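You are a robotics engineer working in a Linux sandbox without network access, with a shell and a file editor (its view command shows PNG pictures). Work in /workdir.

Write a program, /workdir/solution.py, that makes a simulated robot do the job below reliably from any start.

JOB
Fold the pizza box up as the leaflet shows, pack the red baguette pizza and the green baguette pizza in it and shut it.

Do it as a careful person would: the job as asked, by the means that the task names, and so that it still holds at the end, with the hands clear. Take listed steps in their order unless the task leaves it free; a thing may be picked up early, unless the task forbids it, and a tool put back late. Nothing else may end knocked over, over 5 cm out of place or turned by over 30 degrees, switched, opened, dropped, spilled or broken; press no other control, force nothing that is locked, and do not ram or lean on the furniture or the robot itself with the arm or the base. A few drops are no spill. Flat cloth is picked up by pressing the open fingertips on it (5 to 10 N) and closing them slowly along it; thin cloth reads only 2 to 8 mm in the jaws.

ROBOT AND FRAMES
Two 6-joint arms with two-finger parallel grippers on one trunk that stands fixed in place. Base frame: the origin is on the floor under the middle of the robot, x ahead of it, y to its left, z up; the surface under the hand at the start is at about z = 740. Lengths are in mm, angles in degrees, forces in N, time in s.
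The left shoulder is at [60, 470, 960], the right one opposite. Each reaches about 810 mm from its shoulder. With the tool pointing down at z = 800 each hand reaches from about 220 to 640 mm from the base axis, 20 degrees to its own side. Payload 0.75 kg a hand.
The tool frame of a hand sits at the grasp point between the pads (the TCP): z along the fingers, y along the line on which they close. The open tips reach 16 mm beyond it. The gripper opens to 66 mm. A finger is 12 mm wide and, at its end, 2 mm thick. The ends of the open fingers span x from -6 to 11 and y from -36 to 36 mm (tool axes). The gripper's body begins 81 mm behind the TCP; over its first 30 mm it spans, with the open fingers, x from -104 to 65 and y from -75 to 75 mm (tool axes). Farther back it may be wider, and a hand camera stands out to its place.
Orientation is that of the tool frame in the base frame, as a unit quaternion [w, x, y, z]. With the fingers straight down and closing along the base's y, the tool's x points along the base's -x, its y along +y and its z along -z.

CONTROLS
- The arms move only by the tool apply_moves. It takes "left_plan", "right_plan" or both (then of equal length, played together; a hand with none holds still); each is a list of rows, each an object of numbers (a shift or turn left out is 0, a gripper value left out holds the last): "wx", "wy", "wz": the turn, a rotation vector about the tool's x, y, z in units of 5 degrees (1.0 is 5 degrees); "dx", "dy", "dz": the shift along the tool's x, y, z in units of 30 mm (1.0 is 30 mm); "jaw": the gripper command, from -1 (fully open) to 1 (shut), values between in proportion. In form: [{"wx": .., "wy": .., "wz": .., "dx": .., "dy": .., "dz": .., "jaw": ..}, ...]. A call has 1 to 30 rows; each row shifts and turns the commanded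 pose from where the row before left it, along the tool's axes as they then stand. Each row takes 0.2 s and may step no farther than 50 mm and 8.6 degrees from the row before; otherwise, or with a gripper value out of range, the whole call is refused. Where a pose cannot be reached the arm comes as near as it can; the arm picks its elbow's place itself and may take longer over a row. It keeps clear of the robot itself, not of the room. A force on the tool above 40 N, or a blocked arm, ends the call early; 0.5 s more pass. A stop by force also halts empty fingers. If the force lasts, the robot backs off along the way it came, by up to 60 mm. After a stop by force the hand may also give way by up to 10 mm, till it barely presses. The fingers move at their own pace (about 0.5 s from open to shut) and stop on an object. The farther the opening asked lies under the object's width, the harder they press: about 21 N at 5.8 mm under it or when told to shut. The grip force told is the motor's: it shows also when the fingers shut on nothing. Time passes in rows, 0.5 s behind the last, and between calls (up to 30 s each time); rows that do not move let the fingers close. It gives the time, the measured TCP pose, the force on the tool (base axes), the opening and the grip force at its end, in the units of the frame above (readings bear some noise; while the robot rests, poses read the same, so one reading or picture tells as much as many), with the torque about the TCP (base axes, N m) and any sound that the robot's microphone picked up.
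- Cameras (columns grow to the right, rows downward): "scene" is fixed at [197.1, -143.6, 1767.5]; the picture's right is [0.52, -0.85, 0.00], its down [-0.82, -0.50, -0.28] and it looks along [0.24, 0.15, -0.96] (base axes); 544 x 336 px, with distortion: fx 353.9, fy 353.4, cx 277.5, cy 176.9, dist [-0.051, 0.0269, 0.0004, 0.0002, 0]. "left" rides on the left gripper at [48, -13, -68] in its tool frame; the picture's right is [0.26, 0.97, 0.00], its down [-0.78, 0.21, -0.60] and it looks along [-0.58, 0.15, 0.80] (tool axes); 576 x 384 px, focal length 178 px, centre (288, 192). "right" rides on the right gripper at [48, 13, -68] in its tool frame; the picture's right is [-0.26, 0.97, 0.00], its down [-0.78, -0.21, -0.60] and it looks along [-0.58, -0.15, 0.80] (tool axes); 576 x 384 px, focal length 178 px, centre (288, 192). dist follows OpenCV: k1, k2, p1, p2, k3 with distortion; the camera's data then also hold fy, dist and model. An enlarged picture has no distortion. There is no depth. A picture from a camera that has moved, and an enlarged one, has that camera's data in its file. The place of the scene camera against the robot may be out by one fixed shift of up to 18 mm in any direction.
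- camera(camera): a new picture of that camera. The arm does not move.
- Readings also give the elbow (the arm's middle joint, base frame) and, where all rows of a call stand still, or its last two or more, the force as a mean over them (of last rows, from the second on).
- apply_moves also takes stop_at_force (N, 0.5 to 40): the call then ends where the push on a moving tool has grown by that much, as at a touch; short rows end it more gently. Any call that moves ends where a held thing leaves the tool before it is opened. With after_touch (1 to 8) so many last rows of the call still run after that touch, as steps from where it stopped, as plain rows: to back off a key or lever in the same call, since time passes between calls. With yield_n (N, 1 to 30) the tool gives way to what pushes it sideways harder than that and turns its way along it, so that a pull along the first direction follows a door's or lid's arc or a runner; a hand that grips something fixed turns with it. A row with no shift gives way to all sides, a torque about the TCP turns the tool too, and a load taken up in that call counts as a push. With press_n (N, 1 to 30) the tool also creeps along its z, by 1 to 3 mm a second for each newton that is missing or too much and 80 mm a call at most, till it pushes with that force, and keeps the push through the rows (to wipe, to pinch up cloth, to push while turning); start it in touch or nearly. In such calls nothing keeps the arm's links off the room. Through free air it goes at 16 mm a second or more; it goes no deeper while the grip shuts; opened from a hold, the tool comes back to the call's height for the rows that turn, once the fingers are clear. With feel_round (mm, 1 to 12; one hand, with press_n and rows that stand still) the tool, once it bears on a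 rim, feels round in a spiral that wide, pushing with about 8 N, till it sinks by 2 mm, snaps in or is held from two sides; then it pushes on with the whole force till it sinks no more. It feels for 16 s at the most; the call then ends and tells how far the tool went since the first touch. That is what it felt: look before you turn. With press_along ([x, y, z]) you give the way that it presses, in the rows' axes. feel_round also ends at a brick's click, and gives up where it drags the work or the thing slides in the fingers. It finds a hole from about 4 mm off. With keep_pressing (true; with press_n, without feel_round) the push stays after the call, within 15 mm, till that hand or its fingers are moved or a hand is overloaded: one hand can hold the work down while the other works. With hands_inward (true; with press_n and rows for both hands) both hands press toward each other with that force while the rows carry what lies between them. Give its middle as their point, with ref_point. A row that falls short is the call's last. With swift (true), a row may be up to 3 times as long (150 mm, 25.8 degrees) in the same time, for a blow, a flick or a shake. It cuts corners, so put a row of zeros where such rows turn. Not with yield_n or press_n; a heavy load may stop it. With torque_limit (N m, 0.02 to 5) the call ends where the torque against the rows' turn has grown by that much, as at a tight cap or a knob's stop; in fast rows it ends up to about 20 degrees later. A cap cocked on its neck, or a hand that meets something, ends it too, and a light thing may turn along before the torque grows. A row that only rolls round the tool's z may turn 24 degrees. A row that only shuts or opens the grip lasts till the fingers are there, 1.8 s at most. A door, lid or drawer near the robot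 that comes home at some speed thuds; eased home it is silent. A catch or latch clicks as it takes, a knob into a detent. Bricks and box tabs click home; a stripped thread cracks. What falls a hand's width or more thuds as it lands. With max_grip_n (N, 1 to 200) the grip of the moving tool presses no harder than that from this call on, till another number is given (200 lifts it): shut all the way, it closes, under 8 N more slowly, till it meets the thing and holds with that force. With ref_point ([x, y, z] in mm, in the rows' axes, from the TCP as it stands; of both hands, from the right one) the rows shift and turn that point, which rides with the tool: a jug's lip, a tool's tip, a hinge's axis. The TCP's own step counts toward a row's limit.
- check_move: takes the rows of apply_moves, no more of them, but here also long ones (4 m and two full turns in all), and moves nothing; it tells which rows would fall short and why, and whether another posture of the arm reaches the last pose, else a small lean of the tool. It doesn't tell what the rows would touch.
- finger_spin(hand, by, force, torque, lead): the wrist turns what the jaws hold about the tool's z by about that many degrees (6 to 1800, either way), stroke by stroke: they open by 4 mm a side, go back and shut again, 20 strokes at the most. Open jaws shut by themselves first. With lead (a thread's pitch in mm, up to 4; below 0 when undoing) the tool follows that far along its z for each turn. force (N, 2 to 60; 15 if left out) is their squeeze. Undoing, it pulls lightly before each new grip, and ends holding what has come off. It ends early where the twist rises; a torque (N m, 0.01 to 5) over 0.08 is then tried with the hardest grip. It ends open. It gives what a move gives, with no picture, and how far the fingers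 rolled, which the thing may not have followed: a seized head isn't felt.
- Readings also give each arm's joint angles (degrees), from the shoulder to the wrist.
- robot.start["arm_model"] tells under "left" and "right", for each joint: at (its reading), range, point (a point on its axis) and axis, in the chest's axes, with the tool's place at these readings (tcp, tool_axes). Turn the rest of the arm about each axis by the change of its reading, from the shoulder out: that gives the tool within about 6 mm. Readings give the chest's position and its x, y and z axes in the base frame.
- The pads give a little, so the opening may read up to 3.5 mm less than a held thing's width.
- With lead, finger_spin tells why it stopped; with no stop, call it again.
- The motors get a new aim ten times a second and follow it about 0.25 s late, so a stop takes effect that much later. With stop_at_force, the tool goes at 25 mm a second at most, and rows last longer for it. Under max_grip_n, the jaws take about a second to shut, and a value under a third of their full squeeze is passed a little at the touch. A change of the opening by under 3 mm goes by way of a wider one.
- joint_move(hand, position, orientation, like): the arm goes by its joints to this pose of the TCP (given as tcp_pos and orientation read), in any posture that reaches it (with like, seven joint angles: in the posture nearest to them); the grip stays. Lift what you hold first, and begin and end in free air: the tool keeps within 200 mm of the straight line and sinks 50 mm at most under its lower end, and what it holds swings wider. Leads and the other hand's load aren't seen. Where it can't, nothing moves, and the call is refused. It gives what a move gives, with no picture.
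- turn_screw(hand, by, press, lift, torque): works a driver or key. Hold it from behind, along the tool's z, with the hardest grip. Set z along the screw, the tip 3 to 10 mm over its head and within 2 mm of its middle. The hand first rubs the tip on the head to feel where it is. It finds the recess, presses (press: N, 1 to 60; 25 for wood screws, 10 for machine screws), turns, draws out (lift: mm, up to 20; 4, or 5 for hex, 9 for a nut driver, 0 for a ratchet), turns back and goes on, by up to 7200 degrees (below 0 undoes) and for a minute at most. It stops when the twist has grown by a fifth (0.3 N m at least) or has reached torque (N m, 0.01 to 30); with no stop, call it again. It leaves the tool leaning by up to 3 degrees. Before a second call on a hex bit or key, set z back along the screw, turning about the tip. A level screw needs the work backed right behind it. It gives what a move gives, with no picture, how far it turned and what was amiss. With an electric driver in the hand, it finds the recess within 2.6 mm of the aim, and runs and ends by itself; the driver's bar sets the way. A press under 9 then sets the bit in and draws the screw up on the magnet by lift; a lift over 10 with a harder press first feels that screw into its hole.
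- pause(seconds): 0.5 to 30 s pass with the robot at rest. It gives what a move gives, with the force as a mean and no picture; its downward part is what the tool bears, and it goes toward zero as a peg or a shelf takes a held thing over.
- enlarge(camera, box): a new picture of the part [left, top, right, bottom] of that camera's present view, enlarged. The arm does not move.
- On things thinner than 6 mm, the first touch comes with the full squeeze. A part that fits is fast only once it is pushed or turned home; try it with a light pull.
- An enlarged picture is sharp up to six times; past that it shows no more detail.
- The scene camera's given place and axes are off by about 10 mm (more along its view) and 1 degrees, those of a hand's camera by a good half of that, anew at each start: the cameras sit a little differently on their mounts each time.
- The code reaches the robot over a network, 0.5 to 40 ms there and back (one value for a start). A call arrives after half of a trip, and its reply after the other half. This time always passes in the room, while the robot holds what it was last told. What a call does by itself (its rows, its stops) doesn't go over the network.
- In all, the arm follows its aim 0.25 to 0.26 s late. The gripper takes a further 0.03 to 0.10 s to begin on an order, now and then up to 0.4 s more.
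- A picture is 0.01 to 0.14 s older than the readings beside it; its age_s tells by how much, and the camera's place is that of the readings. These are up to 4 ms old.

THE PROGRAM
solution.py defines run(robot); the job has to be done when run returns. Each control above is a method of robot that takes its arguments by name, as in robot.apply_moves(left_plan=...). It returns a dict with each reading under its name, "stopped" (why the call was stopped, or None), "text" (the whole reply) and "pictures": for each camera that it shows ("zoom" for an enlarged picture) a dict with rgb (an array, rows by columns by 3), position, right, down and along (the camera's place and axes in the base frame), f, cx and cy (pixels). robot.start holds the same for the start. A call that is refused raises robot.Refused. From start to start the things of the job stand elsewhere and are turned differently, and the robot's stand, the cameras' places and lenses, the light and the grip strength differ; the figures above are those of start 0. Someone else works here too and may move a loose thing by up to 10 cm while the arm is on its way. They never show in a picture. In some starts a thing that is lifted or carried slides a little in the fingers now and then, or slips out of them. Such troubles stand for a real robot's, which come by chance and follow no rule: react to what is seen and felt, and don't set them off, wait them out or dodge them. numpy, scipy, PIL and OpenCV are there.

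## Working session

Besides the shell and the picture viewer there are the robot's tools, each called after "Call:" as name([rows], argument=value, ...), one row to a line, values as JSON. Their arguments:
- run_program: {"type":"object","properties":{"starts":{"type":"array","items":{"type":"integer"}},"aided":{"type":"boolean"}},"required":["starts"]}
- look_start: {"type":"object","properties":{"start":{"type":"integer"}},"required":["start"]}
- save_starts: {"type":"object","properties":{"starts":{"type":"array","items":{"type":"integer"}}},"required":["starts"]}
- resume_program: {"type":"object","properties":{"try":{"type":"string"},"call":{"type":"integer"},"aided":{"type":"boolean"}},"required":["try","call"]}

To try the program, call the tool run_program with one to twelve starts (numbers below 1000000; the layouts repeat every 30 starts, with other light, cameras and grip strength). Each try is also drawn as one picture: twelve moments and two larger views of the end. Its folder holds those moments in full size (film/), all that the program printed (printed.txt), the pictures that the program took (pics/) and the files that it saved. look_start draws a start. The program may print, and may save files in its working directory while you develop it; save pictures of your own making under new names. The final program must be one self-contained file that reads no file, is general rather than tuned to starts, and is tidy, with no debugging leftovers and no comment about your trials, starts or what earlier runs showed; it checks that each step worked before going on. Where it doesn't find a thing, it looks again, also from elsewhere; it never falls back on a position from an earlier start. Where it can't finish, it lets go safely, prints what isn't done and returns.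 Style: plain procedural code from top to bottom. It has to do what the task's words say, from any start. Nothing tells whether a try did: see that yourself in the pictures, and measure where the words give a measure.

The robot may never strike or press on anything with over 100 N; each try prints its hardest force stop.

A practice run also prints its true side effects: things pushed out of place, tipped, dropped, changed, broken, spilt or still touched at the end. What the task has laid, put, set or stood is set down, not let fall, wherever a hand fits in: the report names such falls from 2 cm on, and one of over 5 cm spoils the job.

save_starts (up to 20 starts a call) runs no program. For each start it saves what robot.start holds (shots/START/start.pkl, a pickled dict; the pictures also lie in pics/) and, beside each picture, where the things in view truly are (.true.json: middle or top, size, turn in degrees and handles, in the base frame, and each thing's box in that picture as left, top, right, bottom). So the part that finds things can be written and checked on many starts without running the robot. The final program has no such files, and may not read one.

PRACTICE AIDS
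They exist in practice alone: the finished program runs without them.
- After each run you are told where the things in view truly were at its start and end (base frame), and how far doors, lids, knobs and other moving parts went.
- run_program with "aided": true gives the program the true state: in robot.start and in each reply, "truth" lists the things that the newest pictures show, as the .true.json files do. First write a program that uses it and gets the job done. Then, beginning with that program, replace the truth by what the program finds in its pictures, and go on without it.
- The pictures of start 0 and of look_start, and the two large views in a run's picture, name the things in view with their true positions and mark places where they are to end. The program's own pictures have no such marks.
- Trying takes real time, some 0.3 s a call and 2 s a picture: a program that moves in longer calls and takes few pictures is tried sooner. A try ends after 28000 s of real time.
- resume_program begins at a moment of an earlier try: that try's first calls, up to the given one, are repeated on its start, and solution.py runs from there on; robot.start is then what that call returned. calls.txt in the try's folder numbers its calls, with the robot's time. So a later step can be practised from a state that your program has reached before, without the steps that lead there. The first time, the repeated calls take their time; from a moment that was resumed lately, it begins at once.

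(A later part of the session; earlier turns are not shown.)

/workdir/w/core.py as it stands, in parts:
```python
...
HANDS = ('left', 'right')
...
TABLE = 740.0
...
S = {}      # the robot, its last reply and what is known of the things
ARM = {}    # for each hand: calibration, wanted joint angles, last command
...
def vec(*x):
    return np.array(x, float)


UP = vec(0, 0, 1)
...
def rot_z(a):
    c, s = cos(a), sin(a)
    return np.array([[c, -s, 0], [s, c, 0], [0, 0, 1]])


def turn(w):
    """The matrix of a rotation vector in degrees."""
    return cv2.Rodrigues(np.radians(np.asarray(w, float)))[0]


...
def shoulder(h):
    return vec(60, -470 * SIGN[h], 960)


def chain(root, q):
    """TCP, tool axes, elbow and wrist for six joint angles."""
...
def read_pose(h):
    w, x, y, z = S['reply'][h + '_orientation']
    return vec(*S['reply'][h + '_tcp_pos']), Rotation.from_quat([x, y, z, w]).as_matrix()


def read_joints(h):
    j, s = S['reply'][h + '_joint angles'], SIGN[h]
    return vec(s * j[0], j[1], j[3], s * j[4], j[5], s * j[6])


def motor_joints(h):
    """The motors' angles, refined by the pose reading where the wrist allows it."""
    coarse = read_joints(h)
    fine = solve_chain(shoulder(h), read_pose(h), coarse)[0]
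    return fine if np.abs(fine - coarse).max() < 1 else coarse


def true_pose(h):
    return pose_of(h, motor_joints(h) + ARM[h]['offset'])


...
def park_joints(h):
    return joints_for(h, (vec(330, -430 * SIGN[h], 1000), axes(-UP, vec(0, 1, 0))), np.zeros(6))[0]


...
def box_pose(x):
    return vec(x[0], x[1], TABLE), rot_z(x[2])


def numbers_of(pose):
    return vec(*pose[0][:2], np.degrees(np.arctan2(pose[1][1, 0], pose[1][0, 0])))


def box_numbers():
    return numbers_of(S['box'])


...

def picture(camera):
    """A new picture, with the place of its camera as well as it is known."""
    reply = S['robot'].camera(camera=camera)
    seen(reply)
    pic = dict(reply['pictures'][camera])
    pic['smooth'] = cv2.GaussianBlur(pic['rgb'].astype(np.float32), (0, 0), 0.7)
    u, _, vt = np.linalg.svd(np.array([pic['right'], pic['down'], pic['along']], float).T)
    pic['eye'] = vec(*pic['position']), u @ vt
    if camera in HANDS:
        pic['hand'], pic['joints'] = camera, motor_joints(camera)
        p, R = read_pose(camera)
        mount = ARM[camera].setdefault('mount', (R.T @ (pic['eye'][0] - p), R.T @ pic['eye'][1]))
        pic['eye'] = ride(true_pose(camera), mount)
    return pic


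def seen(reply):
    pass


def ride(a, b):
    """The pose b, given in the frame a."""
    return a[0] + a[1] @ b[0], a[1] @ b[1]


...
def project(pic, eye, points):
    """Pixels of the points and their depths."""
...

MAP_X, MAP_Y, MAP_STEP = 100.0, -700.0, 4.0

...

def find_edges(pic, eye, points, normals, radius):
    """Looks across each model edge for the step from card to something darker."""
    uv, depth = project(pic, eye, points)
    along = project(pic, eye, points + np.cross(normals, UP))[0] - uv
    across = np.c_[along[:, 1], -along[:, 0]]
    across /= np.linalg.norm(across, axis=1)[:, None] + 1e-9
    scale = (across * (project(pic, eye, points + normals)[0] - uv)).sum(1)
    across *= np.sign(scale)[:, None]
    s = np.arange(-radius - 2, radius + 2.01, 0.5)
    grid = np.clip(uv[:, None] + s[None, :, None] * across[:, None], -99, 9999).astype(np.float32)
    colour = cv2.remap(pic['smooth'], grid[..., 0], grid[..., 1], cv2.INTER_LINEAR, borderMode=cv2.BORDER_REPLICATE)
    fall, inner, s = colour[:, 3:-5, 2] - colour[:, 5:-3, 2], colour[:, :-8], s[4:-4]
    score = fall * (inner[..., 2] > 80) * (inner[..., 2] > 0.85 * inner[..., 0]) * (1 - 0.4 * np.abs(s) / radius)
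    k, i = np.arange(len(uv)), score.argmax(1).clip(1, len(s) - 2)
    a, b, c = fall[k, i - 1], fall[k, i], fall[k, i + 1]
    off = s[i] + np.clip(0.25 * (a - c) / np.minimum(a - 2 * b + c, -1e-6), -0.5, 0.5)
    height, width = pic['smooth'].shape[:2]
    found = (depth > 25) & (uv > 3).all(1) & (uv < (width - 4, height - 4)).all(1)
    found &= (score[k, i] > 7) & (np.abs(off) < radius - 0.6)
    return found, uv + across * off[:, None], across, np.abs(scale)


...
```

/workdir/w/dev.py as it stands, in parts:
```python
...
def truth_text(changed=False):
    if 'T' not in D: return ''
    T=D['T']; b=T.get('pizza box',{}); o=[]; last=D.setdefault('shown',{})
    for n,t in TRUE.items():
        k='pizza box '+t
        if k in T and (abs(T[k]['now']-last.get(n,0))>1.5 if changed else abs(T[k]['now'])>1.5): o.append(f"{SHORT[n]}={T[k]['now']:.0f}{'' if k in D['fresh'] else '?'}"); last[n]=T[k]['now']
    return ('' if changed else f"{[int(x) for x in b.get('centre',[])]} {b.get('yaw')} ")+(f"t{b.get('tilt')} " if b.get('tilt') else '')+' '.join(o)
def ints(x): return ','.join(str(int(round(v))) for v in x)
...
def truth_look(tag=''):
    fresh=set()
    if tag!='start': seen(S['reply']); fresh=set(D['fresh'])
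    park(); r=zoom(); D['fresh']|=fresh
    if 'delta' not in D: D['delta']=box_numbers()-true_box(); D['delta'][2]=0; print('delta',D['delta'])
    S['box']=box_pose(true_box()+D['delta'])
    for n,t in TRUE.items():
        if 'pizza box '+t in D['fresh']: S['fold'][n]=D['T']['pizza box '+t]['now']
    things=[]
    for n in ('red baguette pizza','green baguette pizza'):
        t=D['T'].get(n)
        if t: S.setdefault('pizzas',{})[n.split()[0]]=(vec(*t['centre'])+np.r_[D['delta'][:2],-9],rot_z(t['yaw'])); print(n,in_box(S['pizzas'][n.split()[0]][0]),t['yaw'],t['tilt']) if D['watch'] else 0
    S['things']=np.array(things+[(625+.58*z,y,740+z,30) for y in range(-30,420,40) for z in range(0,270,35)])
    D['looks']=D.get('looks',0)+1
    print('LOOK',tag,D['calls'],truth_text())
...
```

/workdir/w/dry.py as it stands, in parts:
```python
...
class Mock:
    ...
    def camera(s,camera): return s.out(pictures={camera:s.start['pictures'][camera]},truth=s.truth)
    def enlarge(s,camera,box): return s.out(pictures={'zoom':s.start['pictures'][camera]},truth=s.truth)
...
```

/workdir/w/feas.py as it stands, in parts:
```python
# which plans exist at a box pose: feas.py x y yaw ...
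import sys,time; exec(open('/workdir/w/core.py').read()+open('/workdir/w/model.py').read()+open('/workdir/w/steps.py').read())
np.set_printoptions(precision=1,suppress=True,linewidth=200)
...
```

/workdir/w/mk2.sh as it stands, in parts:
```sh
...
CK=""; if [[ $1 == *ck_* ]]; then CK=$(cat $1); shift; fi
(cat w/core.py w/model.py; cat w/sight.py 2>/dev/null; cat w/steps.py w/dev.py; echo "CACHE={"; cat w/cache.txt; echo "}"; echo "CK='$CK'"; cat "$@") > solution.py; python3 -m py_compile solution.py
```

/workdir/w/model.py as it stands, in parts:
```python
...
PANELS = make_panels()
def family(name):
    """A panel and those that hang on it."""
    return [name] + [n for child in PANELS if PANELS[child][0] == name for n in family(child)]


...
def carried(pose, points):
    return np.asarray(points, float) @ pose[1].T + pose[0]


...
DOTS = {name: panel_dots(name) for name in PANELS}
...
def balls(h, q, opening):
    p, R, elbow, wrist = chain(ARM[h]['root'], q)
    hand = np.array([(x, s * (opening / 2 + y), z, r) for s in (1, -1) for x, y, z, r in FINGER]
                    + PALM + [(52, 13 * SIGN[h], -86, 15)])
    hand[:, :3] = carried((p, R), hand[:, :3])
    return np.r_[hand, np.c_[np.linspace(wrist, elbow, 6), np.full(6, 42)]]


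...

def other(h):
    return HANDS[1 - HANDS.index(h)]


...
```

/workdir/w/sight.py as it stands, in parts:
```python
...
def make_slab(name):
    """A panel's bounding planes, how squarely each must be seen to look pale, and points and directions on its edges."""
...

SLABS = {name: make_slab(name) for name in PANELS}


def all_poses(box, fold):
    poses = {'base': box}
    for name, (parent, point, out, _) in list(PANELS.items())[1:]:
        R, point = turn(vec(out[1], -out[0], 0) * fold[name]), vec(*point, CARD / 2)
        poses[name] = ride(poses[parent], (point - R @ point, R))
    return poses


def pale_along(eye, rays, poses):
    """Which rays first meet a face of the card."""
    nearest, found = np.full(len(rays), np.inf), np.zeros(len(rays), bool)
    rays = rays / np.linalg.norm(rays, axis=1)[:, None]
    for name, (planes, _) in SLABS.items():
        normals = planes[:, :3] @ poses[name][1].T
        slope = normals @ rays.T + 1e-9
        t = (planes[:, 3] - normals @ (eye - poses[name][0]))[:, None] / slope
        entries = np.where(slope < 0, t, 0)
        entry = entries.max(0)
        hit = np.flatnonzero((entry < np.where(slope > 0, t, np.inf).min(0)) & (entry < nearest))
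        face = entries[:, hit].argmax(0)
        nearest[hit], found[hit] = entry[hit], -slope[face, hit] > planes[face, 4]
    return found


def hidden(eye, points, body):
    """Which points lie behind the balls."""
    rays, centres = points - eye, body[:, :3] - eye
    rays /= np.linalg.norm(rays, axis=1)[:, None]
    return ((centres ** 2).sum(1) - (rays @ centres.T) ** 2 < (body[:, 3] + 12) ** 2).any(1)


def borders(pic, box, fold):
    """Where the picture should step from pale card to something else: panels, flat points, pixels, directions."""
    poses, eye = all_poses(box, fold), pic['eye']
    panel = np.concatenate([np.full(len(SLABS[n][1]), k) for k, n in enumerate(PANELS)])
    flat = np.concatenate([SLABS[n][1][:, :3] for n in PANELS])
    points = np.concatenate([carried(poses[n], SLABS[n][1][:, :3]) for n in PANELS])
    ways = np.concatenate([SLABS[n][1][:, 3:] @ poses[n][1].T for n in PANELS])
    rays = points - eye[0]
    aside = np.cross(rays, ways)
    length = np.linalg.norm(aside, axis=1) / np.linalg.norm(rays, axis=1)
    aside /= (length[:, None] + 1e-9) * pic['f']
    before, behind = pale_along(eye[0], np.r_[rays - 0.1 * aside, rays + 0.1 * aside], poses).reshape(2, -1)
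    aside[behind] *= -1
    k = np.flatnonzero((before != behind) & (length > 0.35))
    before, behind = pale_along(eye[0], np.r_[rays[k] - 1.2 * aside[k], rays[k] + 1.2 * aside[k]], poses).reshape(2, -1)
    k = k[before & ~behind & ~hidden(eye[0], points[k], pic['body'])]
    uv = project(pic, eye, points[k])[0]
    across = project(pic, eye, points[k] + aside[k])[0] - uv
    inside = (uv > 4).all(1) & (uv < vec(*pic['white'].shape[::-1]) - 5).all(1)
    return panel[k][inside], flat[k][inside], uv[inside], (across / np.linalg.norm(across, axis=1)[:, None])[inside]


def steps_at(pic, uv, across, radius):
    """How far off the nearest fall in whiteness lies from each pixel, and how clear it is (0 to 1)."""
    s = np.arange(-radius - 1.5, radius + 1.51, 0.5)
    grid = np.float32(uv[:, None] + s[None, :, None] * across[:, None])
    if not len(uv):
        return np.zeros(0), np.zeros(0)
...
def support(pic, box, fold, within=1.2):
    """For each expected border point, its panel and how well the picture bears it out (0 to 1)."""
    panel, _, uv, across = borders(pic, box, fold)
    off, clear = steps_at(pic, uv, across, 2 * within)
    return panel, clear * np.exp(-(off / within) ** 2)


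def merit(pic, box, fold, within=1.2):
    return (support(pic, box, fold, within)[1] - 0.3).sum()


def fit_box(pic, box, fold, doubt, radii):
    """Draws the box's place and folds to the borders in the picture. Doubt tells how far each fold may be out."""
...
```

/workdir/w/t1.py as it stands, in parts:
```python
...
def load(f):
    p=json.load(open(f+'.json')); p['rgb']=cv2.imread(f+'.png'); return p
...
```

View /workdir/w/t.png

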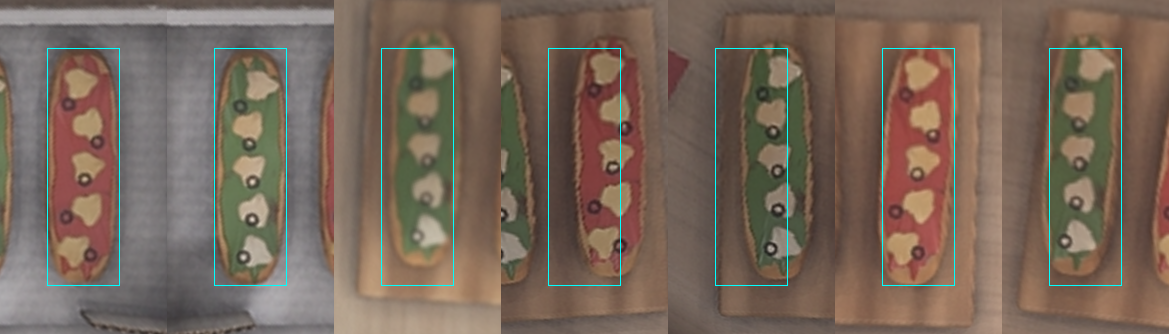

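```bash
cd /workdir; python3 - <<'E'
s=open('w/core.py').read()
# ---- pictures section rewritten
a=s.index('def picture(camera):'); b=s.index('def seen(reply):')
s=s[:a]+'''def develop(camera, raw):
    """A picture with its colour maps, its camera's place as well as it is known, and the arms that may be in it."""
    pic = dict(raw, smooth=cv2.GaussianBlur(raw['rgb'].astype(np.float32), (0, 0), 0.7))
    u, _, vt = np.linalg.svd(np.array([pic['right'], pic['down'], pic['along']], float).T)
    pic['eye'] = vec(*pic['position']), u @ vt
    if camera in HANDS:
        p, R = read_pose(camera)
        mount = ARM[camera].setdefault('mount', (R.T @ (pic['eye'][0] - p), R.T @ pic['eye'][1]))
        pic.update(hand=camera, joints=motor_joints(camera), eye=ride(true_pose(camera), mount), body=np.zeros((0, 4)))
    else:
        blue = pic['smooth'][..., 2]
        white = S.setdefault('white', np.median(pic['smooth'][blue >= np.percentile(blue, 96)], 0))
        pic.update(smooth=np.float32(pic['smooth'] / white), eye=S.get('view', pic['eye']),
                   body=np.concatenate([whole_arm(h, ARM[h]['q']) for h in HANDS]))
    red, green, blue = np.moveaxis(pic['smooth'], 2, 0) + np.float32(0.02 * pic['smooth'].max())
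    return dict(pic, white=blue - 2 * np.maximum(red - blue, 0), hue=np.log(red / green), warmth=np.log(red / blue))


def picture(camera):
    reply = S['robot'].camera(camera=camera)
    seen(reply)
    return develop(camera, reply['pictures'][camera])


def close_up(points, margin):
    """An enlarged picture of the part of the scene that holds the points."""
    whole = develop('scene', S['robot'].start['pictures']['scene'])
    uv, depth = project(whole, whole['eye'], points)
    margin, size = margin * whole['f'] / depth.min(), vec(*whole['rgb'].shape[1::-1])
    box = np.r_[np.clip(uv.min(0) - margin, 0, size - 40), np.clip(uv.max(0) + margin, 40, size)]
    reply = S['robot'].enlarge(camera='scene', box=[int(x) for x in box])
    seen(reply)
    return develop('scene', reply['pictures']['zoom'])


'''+s[b:]
a=s.index('MAP_X, MAP_Y'); b=s.index('def find_edges')
s=s[:a]+'''def hidden(eye, points, body):
    """Which points lie behind the balls."""
    rays, centres = points - eye, body[:, :3] - eye
    rays /= np.linalg.norm(rays, axis=1)[:, None]
    return ((centres ** 2).sum(1) - (rays @ centres.T) ** 2 < (body[:, 3] + 12) ** 2).any(1)


def level_grid(middle, half, step):
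    """A square of points on a level plane: rows along x, columns along y."""
    x, y = np.mgrid[-half:half + 1, -half:half + 1] * step
    return middle + np.stack([x, y, 0 * x], 2)


def sample(pic, image, grid):
    """What an image of the picture shows at the grid's points. Not a number where they are out of sight."""
    points = grid.reshape(-1, 3)
    uv, depth = project(pic, pic['eye'], points)
    uv[(depth < 20) | hidden(pic['eye'][0], points, pic['body'])] = -99
    uv = np.clip(uv, -99, 9999).reshape(*grid.shape[:2], 2).astype(np.float32)
    return cv2.remap(image, uv[..., 0], uv[..., 1], cv2.INTER_LINEAR, borderValue=np.nan)


def search(top, grid, template, turns):
    """How well a template fits a view from above at best, and at which x, y and turn."""
    half, found = len(template) // 2, []
    for yaw in turns:
        turned = cv2.warpAffine(np.float32(template), cv2.getRotationMatrix2D((half, half), float(yaw), 1), template.shape)
        match = cv2.matchTemplate(np.float32(np.nan_to_num(top)), turned, cv2.TM_CCORR)
        i, j = np.unravel_index(match.argmax(), match.shape)
        found.append((match[i, j], *grid[i + half, j + half, :2], yaw))
    return max(found)[0], vec(*max(found)[1:])


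'''+s[b:]
s=s.replace('''def find_edges(pic, eye, points, normals, radius):
    """Looks across each model edge for the step from card to something darker."""
''','''def find_edges(pic, eye, points, normals, radius):
    """Looks across each model edge for the step from card to something darker."""
''')
s=s.replace('''    score = fall * (inner[..., 2] > 80) * (inner[..., 2] > 0.85 * inner[..., 0])''','''    score = fall * (inner[..., 2] > 80) * (inner[..., 2] > 0.85 * inner[..., 0])''')
open('w/core.py','w').write(s)

s=open('w/model.py').read()
s=s.replace('''def other(h):''','''def whole_arm(h, q):
    upper = np.linspace(chain(ARM[h]['root'], q)[2], ARM[h]['root'] - UP * 60, 8)
    return np.r_[balls(h, q, 66), np.c_[upper, np.full(8, 50)]]


def other(h):''')
open('w/model.py','w').write(s)

s=open('w/sight.py').read()
a=s.index('def hidden'); b=s.index('def borders')
s=s[:a]+s[b:]
s=s.replace('''def pale_along(eye, rays, poses):
    """Which rays first meet a face of the card."""''','''def cast(eye, rays, poses):
    """Which rays first meet a pale face of the card, and which meet the card at all."""''').replace('''planes[face, 4]
    return found
''','''planes[face, 4]
    return found, nearest < np.inf
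''').replace('pale_along(eye[0], np.r_[rays - 0.1 * aside, rays + 0.1 * aside], poses)','cast(eye[0], np.r_[rays - 0.1 * aside, rays + 0.1 * aside], poses)[0]').replace('pale_along(eye[0], np.r_[rays[k] - 1.2 * aside[k], rays[k] + 1.2 * aside[k]], poses)','cast(eye[0], np.r_[rays[k] - 1.2 * aside[k], rays[k] + 1.2 * aside[k]], poses)[0]')
s+='''

def box_dots():
    return np.concatenate([carried(pose, DOTS[name]) for name, pose in all_poses(S['box'], S['fold']).items()])


def shadow_of_box(pic, grid):
    """The cells of a grid that the box covers in the picture."""
    met = cast(pic['eye'][0], grid.reshape(-1, 3) - pic['eye'][0], all_poses(S['box'], S['fold']))[1]
    return np.uint8(met.reshape(grid.shape[:2]))


def grown(mask, cells):
    return cv2.dilate(np.uint8(mask), cv2.getStructuringElement(cv2.MORPH_ELLIPSE, (2 * cells + 1, 2 * cells + 1)))


def spot_box(pic, reach, most):
    """Roughly where the box's pale shape lies, within some reach and turn of where it was."""
    half = int(np.linalg.norm(box_dots() - S['box'][0], axis=1).max() / 4) + 12
    inside = shadow_of_box(pic, level_grid(S['box'][0], half, 4)).astype(int)
    template = 0.3 * inside + (grown(1 - inside, 6) & inside) - (grown(inside, 6) - inside)
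    grid = level_grid(S['box'][0], half + reach // 4, 4)
    top = np.clip((sample(pic, pic['white'], grid) - 0.45) / 0.15, -1, 1)
    return box_pose(search(top, grid, template, np.arange(-most, most + 1, 3))[1] + (0, 0, box_numbers()[2]))


def follow_box(pic, beliefs, worked):
    """The box's place and folds that explain the picture best. The first belief is the likeliest."""
    hoped = beliefs[0][1]
    doubt = {name: 10 if name in worked else 3 if angle > 2 else 0.5 for name, angle in hoped.items() if name != 'base'}
    worth = lambda state, within=1.2: merit(pic, *state, within) - sum(
        6 * min(1, ((state[1][name] - hoped[name]) / 12) ** 2) for name in doubt)
    best = max((fit_box(pic, *belief, doubt, (6, 4, 2.5, 2)) for belief in beliefs), key=worth)
    for names in HINGES:
        panel, borne = support(pic, *best, 2)
        borne = borne[np.isin(panel, [list(PANELS).index(n) for n in family(names[0])])]
        if (len(borne) > 5 and borne.mean() < 0.55) or (len(names) == 1 and names[0] in worked):
            spread = np.arange(40 * len(names) ** 2)[:, None] * vec(0.618034, 0.754878, 0.569840)[:len(names)] % 1
            guesses = [(best[0], {**best[1], **dict(zip(names, 125 * part - 5))}) for part in spread]
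            guesses.sort(key=lambda state: -worth(state, 1 + len(names)))
            loose = {**doubt, **dict.fromkeys(names, 10)}
            best = max([best] + [fit_box(pic, *guess, loose, (6, 4, 2)) for guess in guesses[:3 * len(names)]], key=worth)
    return best


def borne_out(pic, box, fold):
    borne = support(pic, box, fold, 1.5)[1]
    return borne.sum() / max(len(borne), 40)


# ---------------------------------------------------------------- seeing the pizzas and the rest of the table

SAUCE = 16          # the height of the sauce over a pizza's underside
BOARD = 12


def spot_pizza(pic, name, middle, reach, step, turns):
    """How well the pizza's oval of sauce is seen (about 0.5 at best), and its frame if it lies at the middle's height."""
    half = int(84 / step)
    x, y, _ = np.moveaxis(level_grid(np.zeros(3), half, step), 2, 0)
    oval = lambda more: np.abs(x / (16 + more)) ** 3 + np.abs(y / (63 + more)) ** 3 < 1
    template = np.mean([oval(more) * 2.5 for more in (-2, 0, 2, 4, 6)], 0) - 1.5 * oval(18)
    grid = level_grid(middle + UP * SAUCE, half + int(reach / step), step)
    hue = sample(pic, pic['hue'], grid)
    hue -= np.nanmedian(np.r_[hue.ravel(), 0])
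    sauce = np.clip((hue - 0.18 if name == 'red' else -hue - 0.15) / 0.12, 0, 1)
    match, (x, y, yaw) = search(sauce, grid, template, turns)
    return match / oval(0).sum(), (vec(x, y, middle[2]), rot_z(yaw))


def survey(pic):
    """Notes the table's near edge, the cells that low things cover, and balls for the tall things behind."""
    grid = level_grid(vec(480, 130, TABLE), 100, 6)[45:155]
    white, hue, warmth = (sample(pic, pic[key], grid) for key in ('white', 'hue', 'warmth'))
    x, y = grid[..., 0], grid[..., 1]
    known = np.isfinite(hue) & (grown(shadow_of_box(pic, grid), 2) == 0)
    wood = known & (warmth > 0.15) & (white < 0.5)
    bare = known & (np.abs(hue - np.median(hue[wood])) < 0.07) & (np.abs(warmth - np.median(warmth[wood])) < 0.11)
    first = bare.argmax(0)
    S['edge'] = np.median(x[first, 0][(first > 0) & known[first - 1, np.arange(len(first))] & (x[first, 0] < 330)])
    filled = cv2.morphologyEx(np.uint8(known & ~bare & (x > S['edge'] + 15)), cv2.MORPH_OPEN, np.ones((3, 3))) > 0
    tall = filled & (x > 500) & (warmth < 0.15) & (white > 0.3)
    S['clutter'] = grid[filled & (grown(~filled, 2) > 0)][:, :2]
    feet = grid[tall.argmax(0), np.arange(len(first))][tall.any(0)][::4]
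    S['things'] = np.reshape([(x + 30 + 0.58 * z, y, TABLE + z, 30) for x, y, _ in feet for z in range(0, 270, 35)], (-1, 4))
    return grid, bare, filled, tall
'''
s=s.replace('''SLABS = {name: make_slab(name) for name in PANELS}
''','''SLABS = {name: make_slab(name) for name in PANELS}
FRONT = ('front wall', 'wall top', 'inner wall')
BACK = ('back wall', 'lid', 'flap')
HINGES = [(name,) for name in PANELS if name != 'base'] + [FRONT, BACK]
''')
open('w/sight.py','w').write(s)
E
cat > w/v1.py <<'E'
import pickle,time,sys,json,glob
exec(open('/workdir/w/core.py').read()+open('/workdir/w/model.py').read()+open('/workdir/w/sight.py').read())
np.set_printoptions(precision=1,suppress=True,linewidth=200)
for h in HANDS: ARM[h]=dict(root=shoulder(h),q=np.zeros(6))
for h in HANDS: ARM[h]['q']=park_joints(h)
def draw(pic,box,fold,k=2):
    panel,flat,uv,ac=borders(pic,box,fold); sup=support(pic,box,fold)[1]
    im=cv2.resize(pic['rgb'][...,::-1],None,fx=k,fy=k,interpolation=cv2.INTER_CUBIC)
    for p,s in zip(uv,sup): cv2.circle(im,tuple(int(((v+.5)*k-.5)*16) for v in p),20,(0,int(255*s),int(255*(1-s))),-1,cv2.LINE_AA,4)
    return im
SH=dict(zip(['near side','far side','near front ear','far front ear','near back ear','far back ear','front wall','wall top','inner wall','back wall','lid','near wing','far wing','flap'],'ns fs nfe ffe nbe fbe F T I B lid nw fw flap'.split()))
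def shot(s):
    st=pickle.load(open(f'/workdir/shots/{s}/start.pkl','rb')); S.clear(); S.update(reply=st,fold=dict.fromkeys(PANELS,0.),pizzas={})
    for h in HANDS: ARM[h]['q']=read_joints(h)
    t=json.load(open(f'/workdir/shots/{s}/pics/000_scene.true.json')); t=t['things'] if isinstance(t,dict) else t
    return develop('scene',st['pictures']['scene']),{x['name']:x for x in t}
E
cat > /tmp/v4.py <<'E'
exec(open('/workdir/w/v1.py').read())
ims=[]
for s in range(30):
    t0=time.time(); pic,T=shot(s); S['box']=box_pose((420,100,0)); S['box']=spot_box(pic,200,60); r=box_numbers()
    S['box'],_=fit_box(pic,S['box'],S['fold'],{},(4,2.5,2)); b=T['pizza box']; e=box_numbers()-(*b['centre'][:2],b['yaw'])
    o=f"{s} {r-box_numbers()} {e} {borne_out(pic,S['box'],S['fold']):.2f}"
    for n in ('red','green'):
        m,p=spot_pizza(pic,n,vec(430,-100,752),330,3,range(0,180,9)); t=T[n+' baguette pizza']
        o+=f" {n} {m:.2f} {ints(numbers_of(p)[:2]-t['centre'][:2]-e[:2]) if 0 else (numbers_of(p)[:2]-t['centre'][:2]-e[:2]).round()} {(numbers_of(p)[2]-t['yaw']+90)%180-90:.0f}"
    grid,bare,filled,tall=survey(pic); print(o,S['edge'],'%.1f'%(time.time()-t0))
    im=np.dstack([np.nan_to_num(sample(pic,np.ascontiguousarray(pic['smooth'][...,c]),grid)) for c in (2,1,0)]); im=np.uint8(np.clip(im*200,0,255))
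    im[filled]=im[filled]//2+np.uint8((0,0,120)); im[tall]=im[tall]//2+np.uint8((120,0,0)); im[np.abs(grid[...,0]-S['edge'])<3.1]=(0,255,255)
    im=cv2.resize(im[::-1,::-1],None,fx=1.85,fy=1.85,interpolation=cv2.INTER_NEAREST); cv2.putText(im,str(s),(3,15),0,0.6,(0,255,255),2); ims.append(im)
cv2.imwrite('w/t.png',np.vstack([np.hstack(ims[i:i+5]) for i in range(0,30,5)]))
E
python3 /tmp/v4.py
```

```text
0 [-0.6 -1.9 -0.3] [7.6 3.9 0.3] 0.90 red inf [6. 1.] -2 green nan [-358. -144.] 75 264.0 1.0
1 [-1.   2.7  0.2] [-12.  -10.7  -0.2] 0.98 red inf [-231. -189.] 53 green inf [-58. 125.] 4 198.0 0.7
2 [-0.7  0.7 -0.3] [-25.3 -18.7   1.3] 0.86 red inf [34.  4.] 9 green inf [17. 11.] 23 186.0 0.7
3 [ 1.9 -3.6 -1.4] [-6.9  0.6 -0.6] 0.73 red inf [12.  2.] -11 green inf [58. 22.] 39 198.0 0.7
4 [ 0.7 -0.4 -1.6] [  5.3 -17.6  -0.4] 0.80 red inf [2. 5.] -7 green inf [  6. 113.] -20 210.0 0.7
5 [ 2.7  3.  -1.4] [ 9.3 26.   0.4] 0.65 red inf [25. -1.] 12 green inf [ -7. -25.] -19 216.0 1.0
6 [ 0.7  4.7 -0.8] [-0.7  5.3 -0.2] 0.89 red inf [  44. -233.] -5 green inf [ 289. -325.] 0 258.0 0.8
7 [ 1.  -3.8 -0.7] [-7.   8.8  0.7] 0.85 red inf [-138. -275.] -36 green inf [-13.  33.] 23 210.0 0.7
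8 [3.1 2.4 0.2] [-12.1  14.6   0.8] 0.72 red inf [17. 29.] 8 green nan [-305. -223.] -5 252.0 0.8
9 [0.3 0.5 0.8] [37.7 -0.5 -0.8] 0.79 red inf [-124. -230.] 83 green inf [197.  77.] 43 288.0 1.5
10 [ 0.9 -1.5  0.5] [ 4.1  3.5 -0.5] 0.77 red inf [ -20. -245.] 61 green inf [-16.  17.] 3 210.0 1.7
11 [ 1.8  1.1 -0.6] [-2.8 28.9  0.6] 0.95 red inf [4. 3.] 3 green inf [-197. -258.] 71 210.0 0.9
12 [ 4.9 -1.5 -1. ] [ 6.1 29.5  0. ] 0.64 red inf [ 8. -2.] -3 green inf [ 1. -4.] 2 264.0 1.0
13 [-1.9 -0.1 -2. ] [ 38.9 -13.9  -1. ] 0.53 red inf [-2. -3.] 0 green inf [ 2. -7.] 5 282.0 0.8
14 [ 4.  -0.1 -2.2] [4.  2.1 0.2] 0.71 red inf [6. 1.] 0 green inf [-14.  -4.] 14 216.0 1.2
15 [2.5 1.7 0. ] [19.5 27.3 -0. ] 0.74 red inf [10.  3.] -5 green inf [ 1. 21.] -27 228.0 0.9
16 [-0.4  2.2  0.2] [  4.4 -22.2  -0.2] 0.95 red inf [-142. -253.] -46 green inf [-116. -283.] -5 216.0 0.9
17 [0.7 0.8 0.4] [-4.7 -9.8 -0.4] 0.92 red inf [22. -5.] 16 green nan [-298. -135.] 84 204.0 0.7
18 [ 2.1 -4.1  1. ] [-5.1 -1.9  0. ] 0.87 red inf [-114. -243.] -65 green inf [267. 133.] 30 204.0 1.0
19 [ 0.3 -9.7 -0.4] [14.7  7.7 -0.6] 0.70 red inf [ 19. -10.] -5 green inf [  7. -14.] 0 222.0 0.9
20 [ 0.6  0.8 -1.1] [  5.4 -21.8   0.1] 0.95 red inf [4. 2.] -6 green inf [-3. -2.] -1 264.0 0.6
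21 [0.1 0.1 0.8] [42.9 -1.1 -0.8] 0.96 red inf [-3. -2.] -4 green inf [ -3. -22.] -71 252.0 1.2
22 [ 1.1  1.8 -1.3] [-11.1 -21.8  -0.7] 0.91 red inf [-3. -5.] -2 green inf [-3. -3.] 3 246.0 1.1
23 [ 2.2  2.  -1.3] [ -2.2 -17.    0.3] 0.76 red inf [20. 13.] 11 green nan [-420. -127.] 52 204.0 1.1
24 [ 1.6 -0.8  0.5] [-6.6 -0.2 -0.5] 0.74 red inf [33.  7.] 14 green inf [ 95. 146.] 73 198.0 1.9
25 [ 0.8  2.  -0.1] [  6.2 -13.   -0.9] 0.81 red inf [-2. -7.] 1 green inf [-43.   9.] 15 210.0 1.5
26 [ 5.7 -4.6 -0.6] [ -1.7 -17.4   0.6] 0.68 red inf [27.  8.] -13 green inf [45.  2.] -26 204.0 1.2
27 [ 1.9  0.7 -0.8] [2.1 7.3 0.8] 0.96 red inf [4. 3.] 3 green inf [-31.   1.] -19 264.0 0.9
28 [3.  3.7 1.1] [ 10.  -10.7   0.9] 0.97 red inf [ -13. -130.] -5 green inf [171. 118.] -45 264.0 0.8
29 [0.6 0.4 0.3] [5.4 7.6 0.7] 0.94 red inf [-167. -141.] 6 green inf [22.  5.] 56 252.0 0.7<string>:971: RuntimeWarning: divide by zero encountered in divide
<string>:971: RuntimeWarning: invalid value encountered in divide
```

View /workdir/w/t.png

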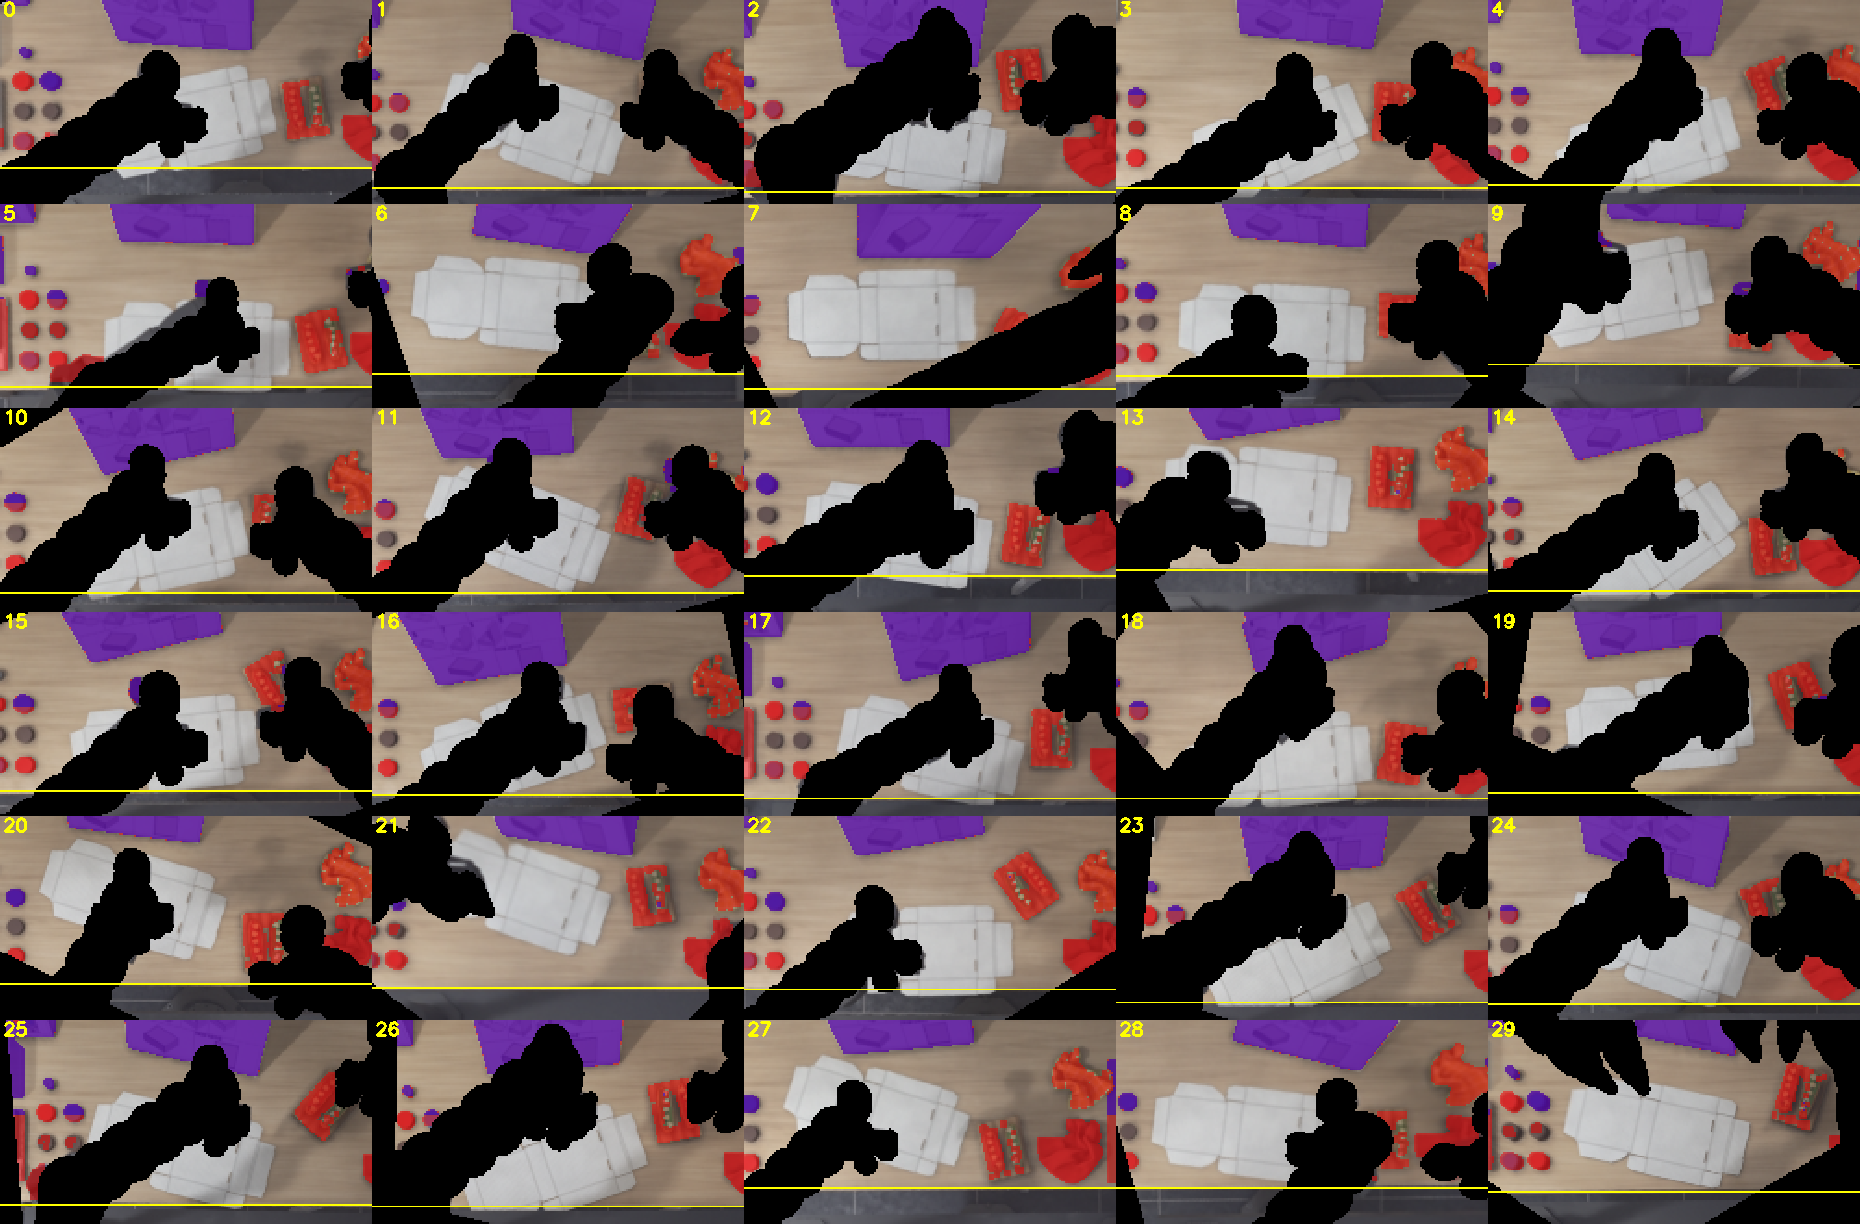

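```bash
cd /workdir; ls runs/023*/; sed -n 1,40p w/bun.py | cut -c1-200; python3 - <<'E'
import pickle
d=pickle.load(open('/workdir/runs/023_start22/cal.pkl','rb')); print(type(d),len(d)); 
x=d[1]; print(type(x), [type(y) for y in x] if not isinstance(x,dict) else x.keys())
E
cat w/cache.txt
```

```text
runs/023_start22/:
cal.pkl
calls.txt
film
film.png
fit.pkl
log.pkl
pics
printed.txt
solution.py

runs/023_start7/:
cal.pkl
calls.txt
film
film.png
fit.pkl
log.pkl
pics
printed.txt
solution.py
import sys; sys.path.insert(0,'/workdir/w'); from vis import *
np.set_printoptions(precision=2,suppress=True,linewidth=200)
def torque(h,q):
    return sag(h,q)
def run(f,use):
    out,box=pickle.load(open(f,'rb')); obs=[]
    for h,p,q,m,c,r in out:
        q=ik(h,m,q)[0]; T=fk(h,q); c=cam_of(p); U,_,V=np.linalg.svd(c[1])
        obs.append((h,p,q,T[1].T@(c[0]-T[0]),T[1].T@U@V,r,torque(h,q)))
    M={h:(np.mean([o[3] for o in obs if o[0]==h],0),Rot.from_matrix([o[4] for o in obs if o[0]==h]).mean().as_matrix()) for h in HANDS}
    n=30
    def cam(x,o):
        h=o[0]; y=x[3+n*HANDS.index(h):][:n]; q=o[2]+y[:6]+y[12:18]*o[6]*use['flex']+y[18:24]*np.tanh(o[6]*10)*use['play']
        p,R=fk(h,q); p=p+y[24:27]*use['base']; c=(p+R@(M[h][0]+y[6:9]),R@Rot.from_rotvec(np.radians(y[9:12])).as_matrix()@M[h][1])
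        if use['tilt']: Q=Rot.from_rotvec(np.radians(y[27:30])).as_matrix(); c=(shoulder(h)+Q@(c[0]-shoulder(h)),Q@c[1])
        Rb=Rz(x[2])@box[1]; return Rb.T@(c[0]-box[0]-[x[0],x[1],0]),Rb.T@c[1]
    pr=np.r_[.3,.3,.3,np.tile(np.r_[[3]*6,[6]*3,[1]*3,[2]*6,[1]*6,[4]*3,[1]*3],2)]
    def res(x): return np.concatenate([((proj(o[1],cam(x,o),P0[o[5][1]])[0]-o[5][2])*o[5][3]).sum(1) for o in obs]+[x/pr*3])
    r=least_squares(res,np.zeros(3+2*n)); x=r.x
    e=np.array([np.r_[o[5][0][0]-cam(x,o)[0],rv(o[5][0][1]@cam(x,o)[1].T)] for o in obs])
    print([k for k in use if use[k]],'rms px %.3f'%r.fun[:-len(x)].std(),'pose res',e.std(0),'box',x[:3])
    for i,h in enumerate(HANDS):
        y=x[3+n*i:][:n]; print('  ',h,'off',y[:6],'cam',y[6:12],*([ 'flex',y[12:18]] if use['flex'] else []),*(['play',y[18:24]] if use['play'] else []),*(['base',y[24:30]] if use['base'] else []))
for f in sys.argv[1:]:
    for u in ((0,0,0,0),(1,0,0,0),(1,1,0,0),(1,1,1,1)): run(f,dict(zip(('flex','play','base','tilt'),u)))
<class 'tuple'> 3
<class 'list'> [<class 'dict'>, <class 'dict'>, <class 'dict'>, <class 'dict'>, <class 'dict'>, <class 'dict'>, <class 'dict'>, <class 'dict'>, <class 'dict'>, <class 'dict'>, <class 'dict'>, <class 'dict'>, <class 'dict'>, <class 'dict'>, <class 'dict'>, <class 'dict'>]
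(277.9, 81.2, 1052.7):[378.644, 114.392, -8.909, -1.548, 0.42, -0.4, 2.647, -1.519, 1.378, 59.784, 472.022, 960.634, 47.436, -11.981, -58.107, -31.298, -23.756, 72.591, -1.238, -0.483, -0.158, 2.904, 1.754, -4.271, 60.304, -471.332, 958.145, 44.724, 13.577, -66.595, -25.742, -33.039, 100.825],
(313.6, 164.1, 1073.9):[379.42, 92.844, 1.066, -0.811, 0.091, 0.171, 0.481, -1.062, 0.377, 59.78, 470.989, 961.663, 41.553, -12.714, -63.433, -30.532, -24.248, 72.241, -1.149, -0.247, 0.192, 1.855, 2.071, 1.135, 60.157, -471.303, 959.287, 47.351, 8.244, -67.492, -26.086, -33.097, 100.903],
(332.5, 120.2, 987.7):[369.43, 79.838, 24.871, 0.382, -0.077, -0.131, -2.628, -0.848, 0.247, 59.969, 471.279, 960.3, 43.694, -4.055, -62.169, -31.431, -24.741, 72.295, -1.187, -0.226, 0.385, 1.961, 0.5, -1.262, 60.017, -471.717, 960.837, 47.785, 9.612, -68.038, -26.086, -33.761, 100.649],
```

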